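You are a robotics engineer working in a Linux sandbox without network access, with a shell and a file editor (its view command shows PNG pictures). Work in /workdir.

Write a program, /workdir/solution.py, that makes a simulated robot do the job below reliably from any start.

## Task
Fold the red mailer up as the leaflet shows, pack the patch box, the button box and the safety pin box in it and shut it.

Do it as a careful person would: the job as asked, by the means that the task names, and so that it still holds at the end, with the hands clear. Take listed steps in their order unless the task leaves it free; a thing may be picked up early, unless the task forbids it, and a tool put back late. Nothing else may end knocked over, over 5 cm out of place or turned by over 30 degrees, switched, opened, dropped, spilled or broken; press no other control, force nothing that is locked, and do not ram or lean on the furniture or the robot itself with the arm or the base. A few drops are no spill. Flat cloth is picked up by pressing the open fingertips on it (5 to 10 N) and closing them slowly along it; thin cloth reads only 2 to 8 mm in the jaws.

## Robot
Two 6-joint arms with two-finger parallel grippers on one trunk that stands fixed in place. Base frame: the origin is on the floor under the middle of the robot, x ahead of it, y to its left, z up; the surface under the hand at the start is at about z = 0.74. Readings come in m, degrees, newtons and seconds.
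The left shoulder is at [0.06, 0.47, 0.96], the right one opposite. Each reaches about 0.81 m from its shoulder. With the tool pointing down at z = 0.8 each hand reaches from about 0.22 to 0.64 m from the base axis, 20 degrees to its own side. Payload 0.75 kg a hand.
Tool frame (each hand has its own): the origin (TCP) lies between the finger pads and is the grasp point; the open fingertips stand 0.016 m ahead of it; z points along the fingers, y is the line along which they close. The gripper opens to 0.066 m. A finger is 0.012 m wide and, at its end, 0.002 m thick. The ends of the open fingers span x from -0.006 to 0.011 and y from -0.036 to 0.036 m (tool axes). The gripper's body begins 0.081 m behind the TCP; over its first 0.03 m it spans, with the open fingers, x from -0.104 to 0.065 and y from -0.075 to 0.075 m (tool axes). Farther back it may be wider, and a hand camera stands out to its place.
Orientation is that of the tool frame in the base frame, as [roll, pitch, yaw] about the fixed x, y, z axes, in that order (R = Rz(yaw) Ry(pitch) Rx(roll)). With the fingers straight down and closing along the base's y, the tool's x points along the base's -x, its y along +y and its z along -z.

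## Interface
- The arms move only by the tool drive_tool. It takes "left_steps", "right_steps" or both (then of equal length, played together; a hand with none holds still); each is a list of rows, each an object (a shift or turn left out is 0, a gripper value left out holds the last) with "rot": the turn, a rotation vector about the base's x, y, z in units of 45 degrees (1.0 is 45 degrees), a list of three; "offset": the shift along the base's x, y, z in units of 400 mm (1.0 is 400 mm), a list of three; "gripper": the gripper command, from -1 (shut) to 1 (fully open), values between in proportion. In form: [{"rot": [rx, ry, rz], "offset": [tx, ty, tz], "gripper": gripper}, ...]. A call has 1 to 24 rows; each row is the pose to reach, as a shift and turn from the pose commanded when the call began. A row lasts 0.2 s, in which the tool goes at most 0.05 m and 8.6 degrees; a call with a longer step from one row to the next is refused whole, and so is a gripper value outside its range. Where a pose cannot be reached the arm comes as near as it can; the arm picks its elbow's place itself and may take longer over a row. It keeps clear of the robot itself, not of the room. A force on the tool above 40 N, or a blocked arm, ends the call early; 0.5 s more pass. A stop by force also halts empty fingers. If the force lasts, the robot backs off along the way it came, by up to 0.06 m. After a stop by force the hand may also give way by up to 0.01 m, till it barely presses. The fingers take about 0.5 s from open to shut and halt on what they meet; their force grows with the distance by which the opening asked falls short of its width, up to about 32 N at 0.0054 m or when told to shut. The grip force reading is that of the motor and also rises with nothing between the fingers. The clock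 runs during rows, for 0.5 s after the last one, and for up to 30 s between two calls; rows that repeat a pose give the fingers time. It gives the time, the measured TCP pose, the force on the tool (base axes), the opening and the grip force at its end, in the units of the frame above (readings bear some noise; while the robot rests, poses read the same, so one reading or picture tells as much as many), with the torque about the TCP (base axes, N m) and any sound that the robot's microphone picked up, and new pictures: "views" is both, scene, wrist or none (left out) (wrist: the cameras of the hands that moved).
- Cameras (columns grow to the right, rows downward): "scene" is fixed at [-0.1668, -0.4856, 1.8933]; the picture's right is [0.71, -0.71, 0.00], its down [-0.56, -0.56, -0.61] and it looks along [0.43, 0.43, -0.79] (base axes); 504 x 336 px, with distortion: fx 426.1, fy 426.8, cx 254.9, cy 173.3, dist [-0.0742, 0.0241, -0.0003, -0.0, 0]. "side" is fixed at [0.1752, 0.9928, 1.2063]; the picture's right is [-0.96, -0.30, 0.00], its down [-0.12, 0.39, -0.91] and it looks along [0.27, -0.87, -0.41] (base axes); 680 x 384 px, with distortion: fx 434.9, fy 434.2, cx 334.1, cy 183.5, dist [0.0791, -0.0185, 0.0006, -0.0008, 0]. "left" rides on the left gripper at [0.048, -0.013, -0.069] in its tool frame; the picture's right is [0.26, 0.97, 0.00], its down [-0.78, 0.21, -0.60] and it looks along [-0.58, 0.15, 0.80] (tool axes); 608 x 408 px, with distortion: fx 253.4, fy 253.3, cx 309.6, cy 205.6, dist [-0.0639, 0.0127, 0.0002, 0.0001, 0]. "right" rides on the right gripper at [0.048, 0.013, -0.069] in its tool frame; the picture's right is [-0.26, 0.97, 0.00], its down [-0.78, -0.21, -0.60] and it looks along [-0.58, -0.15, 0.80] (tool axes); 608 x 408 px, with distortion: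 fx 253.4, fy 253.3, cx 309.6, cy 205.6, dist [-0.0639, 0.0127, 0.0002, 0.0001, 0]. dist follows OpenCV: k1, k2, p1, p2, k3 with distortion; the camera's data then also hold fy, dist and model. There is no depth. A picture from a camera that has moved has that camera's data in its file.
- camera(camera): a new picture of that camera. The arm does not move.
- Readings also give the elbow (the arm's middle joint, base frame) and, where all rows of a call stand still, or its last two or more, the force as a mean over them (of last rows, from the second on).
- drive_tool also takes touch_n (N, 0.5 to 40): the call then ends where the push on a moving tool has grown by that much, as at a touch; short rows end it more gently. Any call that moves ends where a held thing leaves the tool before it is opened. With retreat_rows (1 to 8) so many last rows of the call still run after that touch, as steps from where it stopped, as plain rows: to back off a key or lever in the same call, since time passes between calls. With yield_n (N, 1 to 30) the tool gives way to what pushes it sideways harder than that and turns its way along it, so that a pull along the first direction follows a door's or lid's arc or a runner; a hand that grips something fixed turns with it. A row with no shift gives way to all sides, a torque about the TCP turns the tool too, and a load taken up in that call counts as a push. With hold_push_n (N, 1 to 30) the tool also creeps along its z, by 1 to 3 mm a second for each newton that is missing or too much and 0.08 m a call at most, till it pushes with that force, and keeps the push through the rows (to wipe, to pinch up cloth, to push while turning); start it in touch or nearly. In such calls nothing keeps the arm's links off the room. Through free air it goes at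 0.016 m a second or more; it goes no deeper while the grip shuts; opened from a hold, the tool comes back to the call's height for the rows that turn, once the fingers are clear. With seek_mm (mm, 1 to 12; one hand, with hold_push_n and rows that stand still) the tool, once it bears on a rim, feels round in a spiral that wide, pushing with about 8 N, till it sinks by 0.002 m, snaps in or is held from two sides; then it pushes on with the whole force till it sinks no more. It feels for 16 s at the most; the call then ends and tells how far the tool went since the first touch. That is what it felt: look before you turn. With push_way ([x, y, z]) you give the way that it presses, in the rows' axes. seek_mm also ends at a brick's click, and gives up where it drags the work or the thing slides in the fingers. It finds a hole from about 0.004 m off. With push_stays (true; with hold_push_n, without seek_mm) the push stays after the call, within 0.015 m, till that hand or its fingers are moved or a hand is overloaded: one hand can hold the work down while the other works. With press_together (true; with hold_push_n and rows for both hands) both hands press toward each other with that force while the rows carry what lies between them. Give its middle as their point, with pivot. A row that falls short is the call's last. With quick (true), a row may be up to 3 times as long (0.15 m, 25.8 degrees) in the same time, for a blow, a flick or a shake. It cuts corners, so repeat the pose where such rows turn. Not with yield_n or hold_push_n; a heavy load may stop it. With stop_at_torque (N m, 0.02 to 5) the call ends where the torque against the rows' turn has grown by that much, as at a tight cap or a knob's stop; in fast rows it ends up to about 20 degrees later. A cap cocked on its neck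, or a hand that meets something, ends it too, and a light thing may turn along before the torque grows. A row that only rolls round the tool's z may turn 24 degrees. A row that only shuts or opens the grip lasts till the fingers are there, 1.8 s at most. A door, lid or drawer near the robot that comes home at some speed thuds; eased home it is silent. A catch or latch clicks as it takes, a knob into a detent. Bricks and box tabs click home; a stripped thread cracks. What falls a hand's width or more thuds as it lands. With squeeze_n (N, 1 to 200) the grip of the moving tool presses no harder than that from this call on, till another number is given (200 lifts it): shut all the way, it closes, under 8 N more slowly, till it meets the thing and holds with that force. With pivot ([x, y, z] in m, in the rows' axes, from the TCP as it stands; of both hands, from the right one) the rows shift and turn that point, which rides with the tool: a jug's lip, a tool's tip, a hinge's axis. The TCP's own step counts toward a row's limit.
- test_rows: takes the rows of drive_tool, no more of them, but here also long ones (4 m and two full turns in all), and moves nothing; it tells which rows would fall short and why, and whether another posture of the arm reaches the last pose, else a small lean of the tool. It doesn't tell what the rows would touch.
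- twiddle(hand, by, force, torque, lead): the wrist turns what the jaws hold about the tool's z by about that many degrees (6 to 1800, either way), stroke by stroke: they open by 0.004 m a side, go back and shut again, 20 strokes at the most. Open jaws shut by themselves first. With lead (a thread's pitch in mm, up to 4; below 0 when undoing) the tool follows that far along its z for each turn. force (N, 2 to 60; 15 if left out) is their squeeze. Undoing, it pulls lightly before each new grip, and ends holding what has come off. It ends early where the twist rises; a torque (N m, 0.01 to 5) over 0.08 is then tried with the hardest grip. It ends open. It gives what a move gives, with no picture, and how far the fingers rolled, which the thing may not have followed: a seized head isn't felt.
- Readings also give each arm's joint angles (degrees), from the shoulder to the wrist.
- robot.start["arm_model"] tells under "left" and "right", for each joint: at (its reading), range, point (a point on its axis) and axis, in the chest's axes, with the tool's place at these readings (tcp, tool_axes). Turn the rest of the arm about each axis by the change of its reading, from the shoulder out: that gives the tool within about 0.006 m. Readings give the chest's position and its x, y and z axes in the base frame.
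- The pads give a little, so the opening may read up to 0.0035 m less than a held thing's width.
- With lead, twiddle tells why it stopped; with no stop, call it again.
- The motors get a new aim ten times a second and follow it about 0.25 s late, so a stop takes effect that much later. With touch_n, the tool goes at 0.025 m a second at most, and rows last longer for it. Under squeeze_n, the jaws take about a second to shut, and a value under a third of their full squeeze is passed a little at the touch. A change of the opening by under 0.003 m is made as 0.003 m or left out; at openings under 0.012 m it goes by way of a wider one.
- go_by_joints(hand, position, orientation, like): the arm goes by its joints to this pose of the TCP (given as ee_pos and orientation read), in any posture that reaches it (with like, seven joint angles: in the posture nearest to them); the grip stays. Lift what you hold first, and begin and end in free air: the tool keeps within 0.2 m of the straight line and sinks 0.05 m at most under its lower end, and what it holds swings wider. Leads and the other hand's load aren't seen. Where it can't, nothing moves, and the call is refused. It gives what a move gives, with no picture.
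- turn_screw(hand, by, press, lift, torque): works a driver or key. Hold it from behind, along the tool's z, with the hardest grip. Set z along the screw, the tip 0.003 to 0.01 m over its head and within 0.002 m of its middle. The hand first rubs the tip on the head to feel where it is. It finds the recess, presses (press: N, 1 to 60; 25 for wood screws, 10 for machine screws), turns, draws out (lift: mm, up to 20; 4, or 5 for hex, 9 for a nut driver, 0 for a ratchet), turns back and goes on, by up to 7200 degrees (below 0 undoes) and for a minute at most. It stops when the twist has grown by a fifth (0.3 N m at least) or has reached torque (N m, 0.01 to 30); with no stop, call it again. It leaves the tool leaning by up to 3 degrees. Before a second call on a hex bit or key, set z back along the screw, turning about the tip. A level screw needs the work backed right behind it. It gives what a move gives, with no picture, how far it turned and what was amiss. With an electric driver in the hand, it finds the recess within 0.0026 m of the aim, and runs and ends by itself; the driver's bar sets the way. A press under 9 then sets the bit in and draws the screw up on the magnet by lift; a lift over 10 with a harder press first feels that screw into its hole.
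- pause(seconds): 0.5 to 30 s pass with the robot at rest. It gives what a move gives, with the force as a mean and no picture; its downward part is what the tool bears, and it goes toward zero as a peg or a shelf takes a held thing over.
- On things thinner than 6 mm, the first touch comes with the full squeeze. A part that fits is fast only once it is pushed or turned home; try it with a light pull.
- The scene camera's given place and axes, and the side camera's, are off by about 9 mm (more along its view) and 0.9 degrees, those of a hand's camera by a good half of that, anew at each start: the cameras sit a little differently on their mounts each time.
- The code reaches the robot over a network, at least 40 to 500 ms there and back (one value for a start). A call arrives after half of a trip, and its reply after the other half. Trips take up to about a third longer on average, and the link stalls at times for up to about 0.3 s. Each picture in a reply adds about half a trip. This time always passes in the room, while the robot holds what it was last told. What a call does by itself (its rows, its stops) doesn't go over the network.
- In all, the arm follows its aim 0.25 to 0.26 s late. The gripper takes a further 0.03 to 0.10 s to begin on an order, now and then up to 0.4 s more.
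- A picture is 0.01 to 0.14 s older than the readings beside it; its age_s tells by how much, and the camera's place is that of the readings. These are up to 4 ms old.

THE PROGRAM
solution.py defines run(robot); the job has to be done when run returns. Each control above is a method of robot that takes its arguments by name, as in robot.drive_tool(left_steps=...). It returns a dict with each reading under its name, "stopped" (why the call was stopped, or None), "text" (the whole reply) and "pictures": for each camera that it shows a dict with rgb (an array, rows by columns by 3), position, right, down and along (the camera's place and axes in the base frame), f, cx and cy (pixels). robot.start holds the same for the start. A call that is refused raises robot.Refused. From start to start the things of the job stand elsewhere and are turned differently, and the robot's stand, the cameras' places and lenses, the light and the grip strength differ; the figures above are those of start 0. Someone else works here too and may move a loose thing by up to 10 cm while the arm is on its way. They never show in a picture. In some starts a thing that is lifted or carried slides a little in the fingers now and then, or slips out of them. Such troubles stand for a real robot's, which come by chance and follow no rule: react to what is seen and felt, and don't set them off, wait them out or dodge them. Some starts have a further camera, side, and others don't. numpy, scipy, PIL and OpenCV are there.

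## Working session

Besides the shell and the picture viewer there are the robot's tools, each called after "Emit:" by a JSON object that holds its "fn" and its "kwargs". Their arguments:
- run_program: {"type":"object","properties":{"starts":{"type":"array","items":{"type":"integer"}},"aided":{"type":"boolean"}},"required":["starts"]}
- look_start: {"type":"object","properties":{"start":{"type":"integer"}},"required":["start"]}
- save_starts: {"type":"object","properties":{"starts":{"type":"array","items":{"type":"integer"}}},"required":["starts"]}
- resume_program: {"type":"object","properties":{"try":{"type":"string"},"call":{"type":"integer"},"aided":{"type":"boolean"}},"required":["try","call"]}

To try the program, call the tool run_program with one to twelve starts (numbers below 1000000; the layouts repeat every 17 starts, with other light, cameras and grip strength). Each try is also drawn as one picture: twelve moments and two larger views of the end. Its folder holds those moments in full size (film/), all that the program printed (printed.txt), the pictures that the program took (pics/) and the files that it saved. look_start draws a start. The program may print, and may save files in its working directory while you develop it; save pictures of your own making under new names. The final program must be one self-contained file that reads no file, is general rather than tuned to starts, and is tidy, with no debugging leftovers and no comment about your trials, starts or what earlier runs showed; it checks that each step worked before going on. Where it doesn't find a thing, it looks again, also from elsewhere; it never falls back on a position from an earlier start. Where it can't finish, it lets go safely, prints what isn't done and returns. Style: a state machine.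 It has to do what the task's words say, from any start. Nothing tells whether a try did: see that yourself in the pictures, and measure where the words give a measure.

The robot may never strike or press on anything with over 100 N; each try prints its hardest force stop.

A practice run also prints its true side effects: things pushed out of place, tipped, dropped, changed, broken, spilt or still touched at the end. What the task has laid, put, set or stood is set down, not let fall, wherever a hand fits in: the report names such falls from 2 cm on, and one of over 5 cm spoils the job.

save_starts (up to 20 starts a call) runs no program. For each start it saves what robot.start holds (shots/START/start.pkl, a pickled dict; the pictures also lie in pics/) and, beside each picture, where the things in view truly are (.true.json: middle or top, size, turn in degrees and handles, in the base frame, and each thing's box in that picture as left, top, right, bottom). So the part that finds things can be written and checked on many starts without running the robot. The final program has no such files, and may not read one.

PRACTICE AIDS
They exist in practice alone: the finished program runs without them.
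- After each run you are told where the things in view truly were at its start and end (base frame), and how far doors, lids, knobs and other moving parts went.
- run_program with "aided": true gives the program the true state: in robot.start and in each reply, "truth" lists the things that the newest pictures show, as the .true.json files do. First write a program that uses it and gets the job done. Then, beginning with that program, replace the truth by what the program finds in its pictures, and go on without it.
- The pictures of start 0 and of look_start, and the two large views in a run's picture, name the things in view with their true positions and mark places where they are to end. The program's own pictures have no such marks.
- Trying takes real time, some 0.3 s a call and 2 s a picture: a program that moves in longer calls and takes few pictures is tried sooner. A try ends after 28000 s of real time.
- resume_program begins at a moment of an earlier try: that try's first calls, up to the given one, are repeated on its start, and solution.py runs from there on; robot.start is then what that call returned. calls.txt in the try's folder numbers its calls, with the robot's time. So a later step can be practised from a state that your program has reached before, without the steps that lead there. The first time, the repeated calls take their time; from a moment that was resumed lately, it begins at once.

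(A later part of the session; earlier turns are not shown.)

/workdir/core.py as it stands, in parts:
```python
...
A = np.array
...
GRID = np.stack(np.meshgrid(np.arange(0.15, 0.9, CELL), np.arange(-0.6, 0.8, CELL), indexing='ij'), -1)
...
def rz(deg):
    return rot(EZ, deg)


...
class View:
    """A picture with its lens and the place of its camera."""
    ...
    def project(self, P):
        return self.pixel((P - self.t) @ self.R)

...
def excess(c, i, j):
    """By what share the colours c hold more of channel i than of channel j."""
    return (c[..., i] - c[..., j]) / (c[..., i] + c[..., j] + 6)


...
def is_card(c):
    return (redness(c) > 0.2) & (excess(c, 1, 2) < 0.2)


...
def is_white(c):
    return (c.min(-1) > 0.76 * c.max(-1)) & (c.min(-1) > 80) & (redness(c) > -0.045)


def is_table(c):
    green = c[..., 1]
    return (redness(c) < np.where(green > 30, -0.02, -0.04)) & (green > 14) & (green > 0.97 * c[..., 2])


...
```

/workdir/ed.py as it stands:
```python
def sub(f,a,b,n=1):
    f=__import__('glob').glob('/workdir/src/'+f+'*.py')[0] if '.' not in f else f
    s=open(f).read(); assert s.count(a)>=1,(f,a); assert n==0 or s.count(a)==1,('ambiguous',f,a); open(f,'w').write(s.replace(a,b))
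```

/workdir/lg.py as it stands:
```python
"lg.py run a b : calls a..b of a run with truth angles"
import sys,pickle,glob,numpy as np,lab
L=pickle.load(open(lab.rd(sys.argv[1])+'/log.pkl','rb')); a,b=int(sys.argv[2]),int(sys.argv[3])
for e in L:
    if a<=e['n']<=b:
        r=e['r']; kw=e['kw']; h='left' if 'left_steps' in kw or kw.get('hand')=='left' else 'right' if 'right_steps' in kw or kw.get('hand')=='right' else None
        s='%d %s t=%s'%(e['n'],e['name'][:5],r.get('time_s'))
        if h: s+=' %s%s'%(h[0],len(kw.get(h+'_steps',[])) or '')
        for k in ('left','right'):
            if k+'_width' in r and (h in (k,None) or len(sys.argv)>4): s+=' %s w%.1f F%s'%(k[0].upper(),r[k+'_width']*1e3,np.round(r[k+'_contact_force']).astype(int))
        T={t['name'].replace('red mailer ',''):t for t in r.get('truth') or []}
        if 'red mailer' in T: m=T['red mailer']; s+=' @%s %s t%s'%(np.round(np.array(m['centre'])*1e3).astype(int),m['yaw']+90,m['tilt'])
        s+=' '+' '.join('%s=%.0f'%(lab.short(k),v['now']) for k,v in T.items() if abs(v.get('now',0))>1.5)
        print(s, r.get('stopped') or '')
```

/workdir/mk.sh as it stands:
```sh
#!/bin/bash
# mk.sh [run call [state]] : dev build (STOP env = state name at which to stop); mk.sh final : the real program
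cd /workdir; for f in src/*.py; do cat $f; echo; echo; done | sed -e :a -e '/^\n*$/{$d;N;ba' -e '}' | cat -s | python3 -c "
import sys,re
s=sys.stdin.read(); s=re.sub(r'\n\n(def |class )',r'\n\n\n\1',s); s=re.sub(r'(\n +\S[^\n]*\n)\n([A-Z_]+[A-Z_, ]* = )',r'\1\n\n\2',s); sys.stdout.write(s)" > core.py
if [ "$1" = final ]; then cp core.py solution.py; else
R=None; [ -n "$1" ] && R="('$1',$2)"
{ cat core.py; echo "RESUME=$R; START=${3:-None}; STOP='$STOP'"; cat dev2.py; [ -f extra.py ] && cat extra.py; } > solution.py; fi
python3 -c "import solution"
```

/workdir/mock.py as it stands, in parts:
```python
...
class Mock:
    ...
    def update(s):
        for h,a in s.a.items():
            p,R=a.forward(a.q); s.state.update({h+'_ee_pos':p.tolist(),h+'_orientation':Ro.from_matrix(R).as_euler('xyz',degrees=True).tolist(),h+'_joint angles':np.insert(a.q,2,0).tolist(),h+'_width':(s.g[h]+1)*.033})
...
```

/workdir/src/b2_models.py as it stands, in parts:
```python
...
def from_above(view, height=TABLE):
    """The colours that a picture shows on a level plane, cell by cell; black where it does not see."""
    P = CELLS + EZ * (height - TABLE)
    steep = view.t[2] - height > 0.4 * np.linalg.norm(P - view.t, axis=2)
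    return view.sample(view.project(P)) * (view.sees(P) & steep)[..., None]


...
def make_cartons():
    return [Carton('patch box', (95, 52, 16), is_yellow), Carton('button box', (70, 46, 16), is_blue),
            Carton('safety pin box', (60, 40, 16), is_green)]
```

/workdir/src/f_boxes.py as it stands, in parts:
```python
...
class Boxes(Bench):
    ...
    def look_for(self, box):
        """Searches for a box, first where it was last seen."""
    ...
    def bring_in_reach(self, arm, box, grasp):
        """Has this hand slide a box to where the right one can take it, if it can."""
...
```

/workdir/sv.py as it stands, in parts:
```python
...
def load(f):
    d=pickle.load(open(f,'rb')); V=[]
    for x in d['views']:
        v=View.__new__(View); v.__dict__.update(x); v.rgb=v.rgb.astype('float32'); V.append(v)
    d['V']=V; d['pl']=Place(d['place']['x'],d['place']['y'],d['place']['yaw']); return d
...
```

```bash
cd /workdir; export OMP_NUM_THREADS=1 OPENBLAS_NUM_THREADS=1; python3 - <<'E'
from ed import sub
sub('b1','''    return (excess(c, 2, 0) > 0.1) & (excess(c, 2, 1) > 0.08)''','''    return (excess(c, 2, 0) > 0.1) & (excess(c, 2, 1) > 0.08) & (c[..., 2] > 22)''')
sub('b2','''            c = from_above(view, top)
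            paint = self.paint(c)
            own += paint
            other += 0.5 * is_white(c) - ((is_table(c) | is_card(c)) & ~paint)
''','''            c = from_above(view, top)
            paint = self.paint(c) & self.paint(cv2.blur(c, (3, 3))) & (GRID[..., 0] < 0.72)
            label = is_white(c) & (cv2.blur(paint * 1.0, (13, 13)) > 0.1)
            own += paint
            other += 0.5 * label - ((is_table(c) | is_card(c)) & ~self.paint(c))
''')
sub('f_','''            if grasp(box) is None and not any(self.bring_in_reach(arm, box, grasp) for arm in (self.right, *helpers)):
                break
''','''            if grasp(box) is None and not any(self.bring_in_reach(arm, box, grasp) for arm in (self.right, *helpers)):
                self.look_for(box)
''')
E
./mk.sh; python3 tb5.py 070 069 063 061; sed -n 8,22p runs/070_start43/out.txt | cut -c1-200; cat > bv.py <<'E'
"bv.py file... : box views with true outline (magenta) and start of the fit (red)"
from sv import *
ims=[]
for f in sys.argv[1:]:
    d=pickle.load(open(f,'rb')); x=d['views'][0]; v=View.__new__(View); v.__dict__.update(x); T=d['T']; b=[c for c in make_cartons() if c.name==d['name']][0]
    im=(255*(x['rgb']/255)**.7).astype('uint8')[...,::-1].copy()
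    for c,y,col in ((A(d['centre']),d['yaw'],(0,0,255)),(A(T['centre']),T['yaw'],(255,0,255))):
        P=c+A([[1,1,1],[1,-1,1],[-1,-1,1],[-1,1,1]])*b.size/2@rz(y).T; cv2.polylines(im,[v.project(P).round().astype('int32')],True,col,1)
    ims.append(im)
cv2.imwrite('v/a.png',np.hstack(ims))
E
python3 bv.py runs/070_start43/bx_0121_saf.pkl runs/070_start39/bx_0633_saf.pkl runs/070_start40/bx_0066_but.pkl
```

```text
797 missed 140 wrong 3
061_start2/bx_0135_saf.pkl 1 False -1 0.24 30 True
061_start3/bx_0062_saf.pkl 6 False 12 0.27 125 True
061_start3/bx_0128_saf.pkl 1 False -1 0.44 55 True
061_start3/bx_0613_saf.pkl 1 False -1 0.31 34 True
061_start3/bx_0623_saf.pkl 1 False -1 0.18 40 True
061_start7/bx_0645_saf.pkl 1 False -1 0.36 40 True
063_start1/bx_0117_saf.pkl 1 False -1 0.29 88 True
063_start1/bx_0121_saf.pkl 1 False -1 0.16 78 True
063_start11/bx_0545_pat.pkl 1 True 15 0.24 86 True
063_start13/bx_0703_saf.pkl 2 True -1 0.18 88 True
063_start2/bx_0112_saf.pkl 1 False -1 0.16 36 True
063_start2/bx_0129_saf.pkl 1 False -1 0.24 45 True
063_start2/bx_0681_saf.pkl 1 False -1 0.24 43 True
063_start9/bx_0120_saf.pkl 1 False -1 0.33 94 True
069_start10/bx_0112_saf.pkl 1 False -1 0.40 56 True
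069_start14/bx_0133_saf.pkl 1 False -1 0.24 80 True
069_start14/bx_0651_saf.pkl 1 False -1 0.13 39 True
069_start15/bx_0141_saf.pkl 1 False -1 0.33 63 True
069_start18/bx_0127_saf.pkl 1 False -1 0.29 90 True
069_start18/bx_0131_saf.pkl 1 False -1 0.22 91 True
069_start3/bx_0136_saf.pkl 1 False -1 0.44 58 True
069_start3/bx_0590_saf.pkl 1 False -1 0.38 36 True
069_start4/bx_0116_saf.pkl 1 False -1 0.09 91 True
069_start6/bx_0109_saf.pkl 1 False -1 0.18 79 True
069_start7/bx_0125_saf.pkl 1 False -1 0.22 97 True
069_start7/bx_0129_saf.pkl 1 False -1 0.24 84 True
069_start7/bx_0653_saf.pkl 1 False -1 0.42 41 True
070_start15/bx_0109_saf.pkl 1 False -1 0.24 67 True
070_start15/bx_0612_saf.pkl 1 False -1 0.33 40 True
070_start39/bx_0114_saf.pkl 1 False -1 0.29 93 True
070_start39/bx_0633_saf.pkl 1 False -1 0.27 63 True
070_start40/bx_0066_but.pkl 1 False -1 0.04 121 False
070_start40/bx_0117_saf.pkl 1 False -1 0.27 98 True
070_start43/bx_0104_saf.pkl 1 False -1 0.29 51 True
070_start44/bx_0114_saf.pkl 1 False -1 0.24 68 True
070_start45/bx_0107_saf.pkl 1 False -1 0.44 83 True
070_start45/bx_0546_pat.pkl 1 True 13 0.18 105 True
070_start45/bx_0629_saf.pkl 1 False -1 0.33 39 True
070_start48/bx_0129_saf.pkl 1 False -1 0.22 74 True
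070_start48/bx_0614_saf.pkl 1 False -1 0.18 45 True
pat [ 45.  55.  71. 110.]
but [41. 46. 52. 77.]
saf [22. 28. 37. 70.]
    pat (0.404 -0.107 85) err [ 3. -2.  3. -1.]; but (0.509 -0.273 -0) err [ 0. -2. -0. -0.]; saf (0.476 -0.044 -85) err [-0. -2. -1. -0.]
[78] t=128 #3 set the patch box aside
   [86] width 51.1
   [90] width 50.7
    pat (0.538 -0.203 -0) err [ 0. -3. -0. -0.]; but (0.509 -0.273 -0) err [ 0. -2. -0. -0.]; saf (0.476 -0.044 -85) err [-0. -2. -1. -0.]
[100] t=171 #4 set the safety pin box aside
   [109] width 39.4
   [113] width 39.0
   [121] no fit safety pin box
    pat (0.538 -0.203 -0) err [ 0. -3. -0. -0.]; but (0.509 -0.273 -0) err [ 0. -2. -0. -0.]; saf (0.521 -0.338 0) err [ 0. -1.  0.  0.]
   FAILED set the safety pin box aside 
[121] t=208 #4 set the safety pin box aside
   [130] width 39.0
   [134] width 39.0
    pat (0.538 -0.203 -0) err [ 0. -3. -0. -0.]; but (0.509 -0.273 -0) err [ 0. -2. -0. -0.]; saf (0.520 -0.338 1) err [-0. -1. -1. -0.]
```

View /workdir/v/a.png

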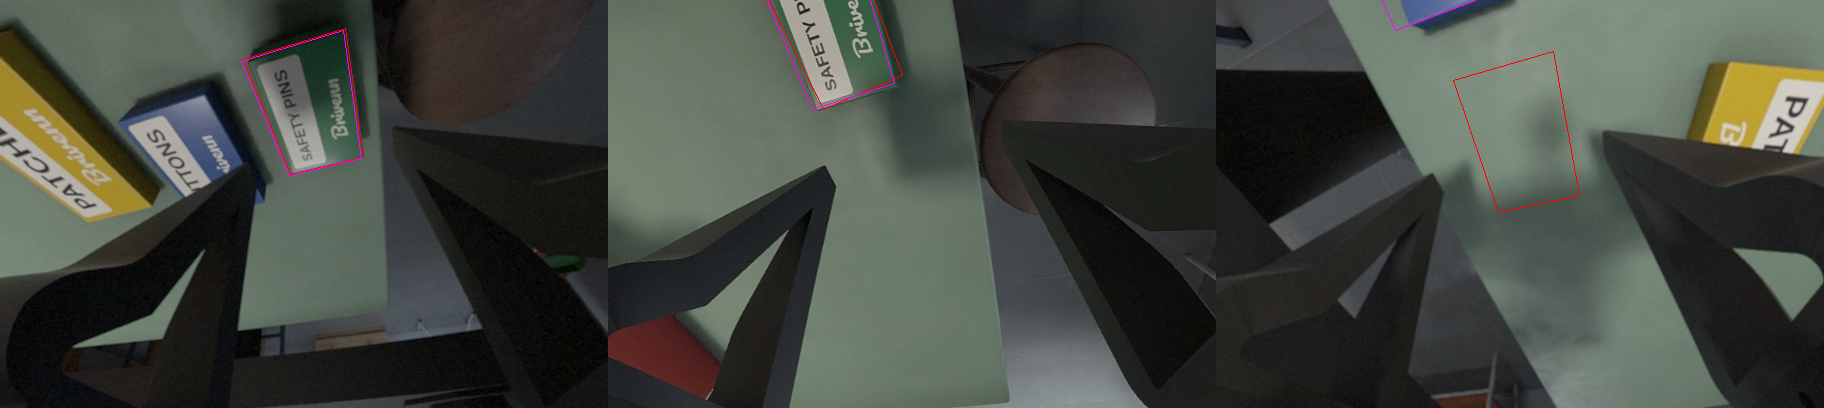

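```bash
cd /workdir; export OMP_NUM_THREADS=1 OPENBLAS_NUM_THREADS=1; python3 - <<'E'
from ed import sub
sub('b2','''            paint = self.paint(c) & self.paint(cv2.blur(c, (3, 3))) & (GRID[..., 0] < 0.72)
            label = is_white(c) & (cv2.blur(paint * 1.0, (13, 13)) > 0.1)
            own += paint
            other += 0.5 * label - ((is_table(c) | is_card(c)) & ~self.paint(c))
''','''            paint = self.paint(c)
            label = is_white(c) & (cv2.blur(paint * 1.0, (15, 15)) > 0.04)
            own += paint & (GRID[..., 0] < 0.72)
            other += 0.5 * label - ((is_table(c) | is_card(c)) & ~paint)
''')
E
./mk.sh; python3 tb5.py 070 069 063 061; sed -n '/#9 lift/,/#11/p' runs/070_start40/out.txt | cut -c1-140;  f(){ sed 's/ [rl][a-z]*[eoti]=[-0-9]*//g; s/ t=[0-9.]*//' | cut -c1-130; }; python3 lg.py 70.40 242 306 | grep -E "drive l|pause" | f
```

```text
797 missed 71 wrong 1
069_start16/bx_0668_but.pkl 1 True 15 0.31 52 True
069_start4/bx_0116_saf.pkl 1 False -1 0.09 91 True
070_start40/bx_0066_but.pkl 1 False -1 0.04 121 False
pat [ 45.  55.  71. 110.]
but [41. 46. 52. 77.]
saf [22. 28. 37. 70.]
[237] t=480 #9 lift the front edge
   [241] survey (0.429 0.162 31) err 4.2 -3.6 -0.3 h327/498 v1.0 back=84/84 lid=12/12
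   [244] width 59.8
   [246] width 46.8 !!
   FAILED lift the front edge back=82 lid=12 lbe=-9 rbe=-9
   [256] survey (0.432 0.163 30) err 4.9 -4.3 -0.0 h504/638 v0.9 back=83/82 lid=11/12
[256] t=520 #9 lift the front edge
   [265] survey (0.432 0.163 30) err 5.0 -4.3 -0.1 h341/503 v1.0 back=83/82 lid=11/12
   [272] width 62.8
   [274] width 49.2 !!
   FAILED lift the front edge front=11 back=81 lid=12 lbe=-9 rbe=-9
   [284] survey (0.433 0.163 30) err 5.9 -3.9 -0.1 h393/635 v1.0 front=1/11 back=82/81 lid=11/12
[284] t=574 #9 lift the front edge
   [292] survey (0.433 0.163 30) err 5.2 -4.2 -0.0 h336/501 v1.0 front=11/11 back=81/81 lid=12/12
   [296] width 59.8
   [298] width 59.6
[301] t=615 #10 fold the front wall
   [305] width 2.2
   [313] survey (0.436 0.164 30) err 8.3 -5.0 -1.1 h603/842 v1.0 front=88/89 back=82/81 lid=11/12
[313] t=656 #11 shift the tray
246 pause L w46.8 F[-4  1  8] R w66.0 F[ 1  1 24] @[430 162 742] 31.0 t0 back=83 lid=12 
254 pause L w66.0 F[ 2 -3  0] R w66.0 F[2 1 0] @[432 163 741] 30.0 t0 lid=12 back=82 
263 pause L w66.0 F[-2  3  1] R w66.0 F[ 5  4 21] @[432 163 742] 30.0 t0 lid=12 back=82 
274 pause L w49.2 F[-5  3  9] R w66.0 F[ 3  4 22] @[432 163 742] 30.0 t0 front=11 back=81 lid=12 
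282 pause L w66.0 F[ 2 -3  0] R w66.0 F[0 0 1] @[433 163 741] 30.0 t0 front=11 lid=12 back=81 
290 pause L w66.0 F[-2  2  2] R w66.0 F[ 5  5 21] @[433 163 742] 30.0 t0 front=11 back=81 lid=12 
298 pause L w59.6 F[-9  1 14] R w66.0 F[ 2  1 21] @[432 163 742] 30.0 t0 front=44 back=81 lid=12 
```

```bash
cd /workdir && ls && cat mk.sh && wc -l src/*
```

```text
__pycache__
b.sh
bias.py
bl.py
body.py
body_keep.py
bv.py
cal.py
chk.py
core.py
cq.py
cs.py
dev.py
dev2.py
dg.py
dry.py
dry.sh
dry1.py
dryf.py
ds.py
ed.py
exp_cal.py
exp_job.py
ff.py
gf.py
jm.py
jp.py
keep_front.py
kin.py
lab.py
lg.py
lib0.py
mk.sh
mock.py
mont.py
o.sh
old
pics
pin.py
probe.py
rep.sh
runs
sa.py
sb.py
sheet.py
shots
solution.py
src
start0
sv.py
sw.py
t1.py
t10.py
t11.py
t12.py
t13.py
t14.py
t15.py
t16.py
t2.py
t3.py
t4.py
t5.py
t6.py
t7.py
t8.py
t9.py
tb.py
tb2.py
tb3.py
tb4.py
tb5.py
tf.py
tq.py
up.py
v
vis.py
#!/bin/bash
# mk.sh [run call [state]] : dev build (STOP env = state name at which to stop); mk.sh final : the real program
cd /workdir; for f in src/*.py; do cat $f; echo; echo; done | sed -e :a -e '/^\n*$/{$d;N;ba' -e '}' | cat -s | python3 -c "
import sys,re
s=sys.stdin.read(); s=re.sub(r'\n\n(def |class )',r'\n\n\n\1',s); s=re.sub(r'(\n +\S[^\n]*\n)\n([A-Z_]+[A-Z_, ]* = )',r'\1\n\n\2',s); sys.stdout.write(s)" > core.py
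if [ "$1" = final ]; then cp core.py solution.py; else
R=None; [ -n "$1" ] && R="('$1',$2)"
{ cat core.py; echo "RESUME=$R; START=${3:-None}; STOP='$STOP'"; cat dev2.py; [ -f extra.py ] && cat extra.py; } > solution.py; fi
python3 -c "import solution"
   167 src/a_geometry.py
   211 src/b1_vision.py
   302 src/b2_models.py
   355 src/c_arm.py
   245 src/d_bench.py
   483 src/e_folds.py
   341 src/f_boxes.py
    96 src/g_job.py
  2200 total
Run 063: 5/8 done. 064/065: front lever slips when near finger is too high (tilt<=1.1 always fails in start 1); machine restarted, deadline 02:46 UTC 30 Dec
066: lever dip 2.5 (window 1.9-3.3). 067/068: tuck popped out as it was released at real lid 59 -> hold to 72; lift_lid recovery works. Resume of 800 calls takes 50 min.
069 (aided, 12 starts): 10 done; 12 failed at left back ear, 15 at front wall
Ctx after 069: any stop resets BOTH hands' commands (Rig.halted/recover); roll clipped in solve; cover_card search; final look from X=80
```

```bash
cd /workdir && cat src/g_job.py
```

```text
State = collections.namedtuple('State', 'name step arguments creases fallback', defaults=((), None, None))


class Job(Folds, Boxes):
    """The state machine.

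    When a state's step works, the next state follows. When it fails, the creases that it may have changed are
    measured again, and its fallback state follows, or else the same one."""

    def states(self):
        L, R = self.left, self.right
        patch, button, pins = self.cartons
        table = [State('find the blank', self.take_sights, [(8, 6)]), State('find the boxes', self.find_boxes)]
        table += [State(f'set the {box.name} aside', self.park, [box]) for box in (button, patch, pins)]
        table += [State('slide the blank', self.bring_to_station, [], []),
                  State('measure the blank', self.take_sights, [(4, 8)]),
                  State('lift the wing', self.lift_wing, [], []),
                  State('fold the back wall', self.fold_back_wall, [], ['back', 'lid'], 'lift the wing'),
                  State('lift the front edge', self.lift_front_edge, [], []),
                  State('fold the front wall', self.fold_front_wall, [], ['front'], 'lift the front edge'),
                  State('shift the tray', self.shift_tray, [], [])]
        table += [State(f'fold the {arm.side} {wall} ear', self.fold_ear, [arm, wall], [arm.side[0] + wall[0] + 'e'])
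                  for arm in (L, R) for wall in ('front', 'back')]
        table += [State('lean the lid back', self.lean_lid_back, [R], []),
                  State('right the front wall', self.right_front_wall, [R], [])]
        for arm in (R, L):
            wall, creases = f'the {arm.side} wall', [arm.side[0] + k for k in 'oti']
            table += [State('raise ' + wall, self.raise_side_wall, [arm], creases[:1]),
                      State('roll ' + wall, self.roll_side_wall, [arm], creases),
                      State('lock ' + wall, self.lock_side_wall, [arm], creases, 'roll ' + wall)]
        table += [State('press the right wall home', self.lock_side_wall, [R], [])]
        for box in (patch, button):
            table += [State(f'pack the {box.name}', self.pack, [box], []),
                      State(f'stow the {box.name}', self.stow, [box], [])]
        table += [State(f'pack the {pins.name}', self.pack, [pins], []),
                  State('tidy the row of boxes', self.tidy_row, [], []),
                  State('fold the tuck flap', self.fold_tuck, [R], ['tuck']),
                  State('fold the right wing', self.fold_wing, [R], ['rw']),
                  State('fold the left wing', self.fold_wing, [L], ['lw']),
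                  State('see that the lid is open', self.lift_lid, [R], ['lid', 'tuck']),
                  State('shut the lid', self.shut_lid, [L], ['lid', 'tuck'], 'see that the lid is open')]
        return table

    def bring_to_station(self):
        """Slides the blank to where both hands can work on its front and back walls."""
        for slack in (1, 1, 1.1, 1.2, 1.3):
            self.drag(self.station)
            if self.place.near(self.station, 0.009 * slack, 3 * slack):
                return True
        return False

    def attempt(self, state):
        """Runs the step of a state, and frees the hand if that is stopped."""
        try:
            return state.step(*state.arguments)
        except Stopped as stop:
            print(f'Stopped while trying to {state.name}: {stop}')
            self.put_back()
            self.back_off(stop.arm)
        except Unseen:
            if state.creases is None:
                raise
        return False

    def work(self, index=0):
        table = self.states()
        names, failures = [state.name for state in table], collections.Counter()
        try:
            while index < len(table):
                state = table[index]
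                self.misses = failures[state.name]
                if self.attempt(state):
                    index += 1
                    continue
                failures[state.name] += 1
                if failures[state.name] == 4:
                    raise Trouble(f'could not {state.name}')
                if state.creases is not None:
                    self.attempt(State('look at the mailer', self.review, [state.creases]))
                index = names.index(state.fallback or state.name)
        except (Trouble, Stopped) as trouble:
            print(f'Gave up: {trouble}. Not done: {", ".join(names[index:])}.')
        self.finish()

    def finish(self):
        """Lets go of everything and takes both hands away."""
        for step, arguments in ((self.put_back, []), (self.hands_off, []), (self.rest, [self.left]),
                                (self.rest, [self.right])):
            try:
                step(*arguments)
            except Stopped as stop:
                print(f'Stopped while taking the hands away: {stop}')


def run(robot):
    Job(robot).work()
```

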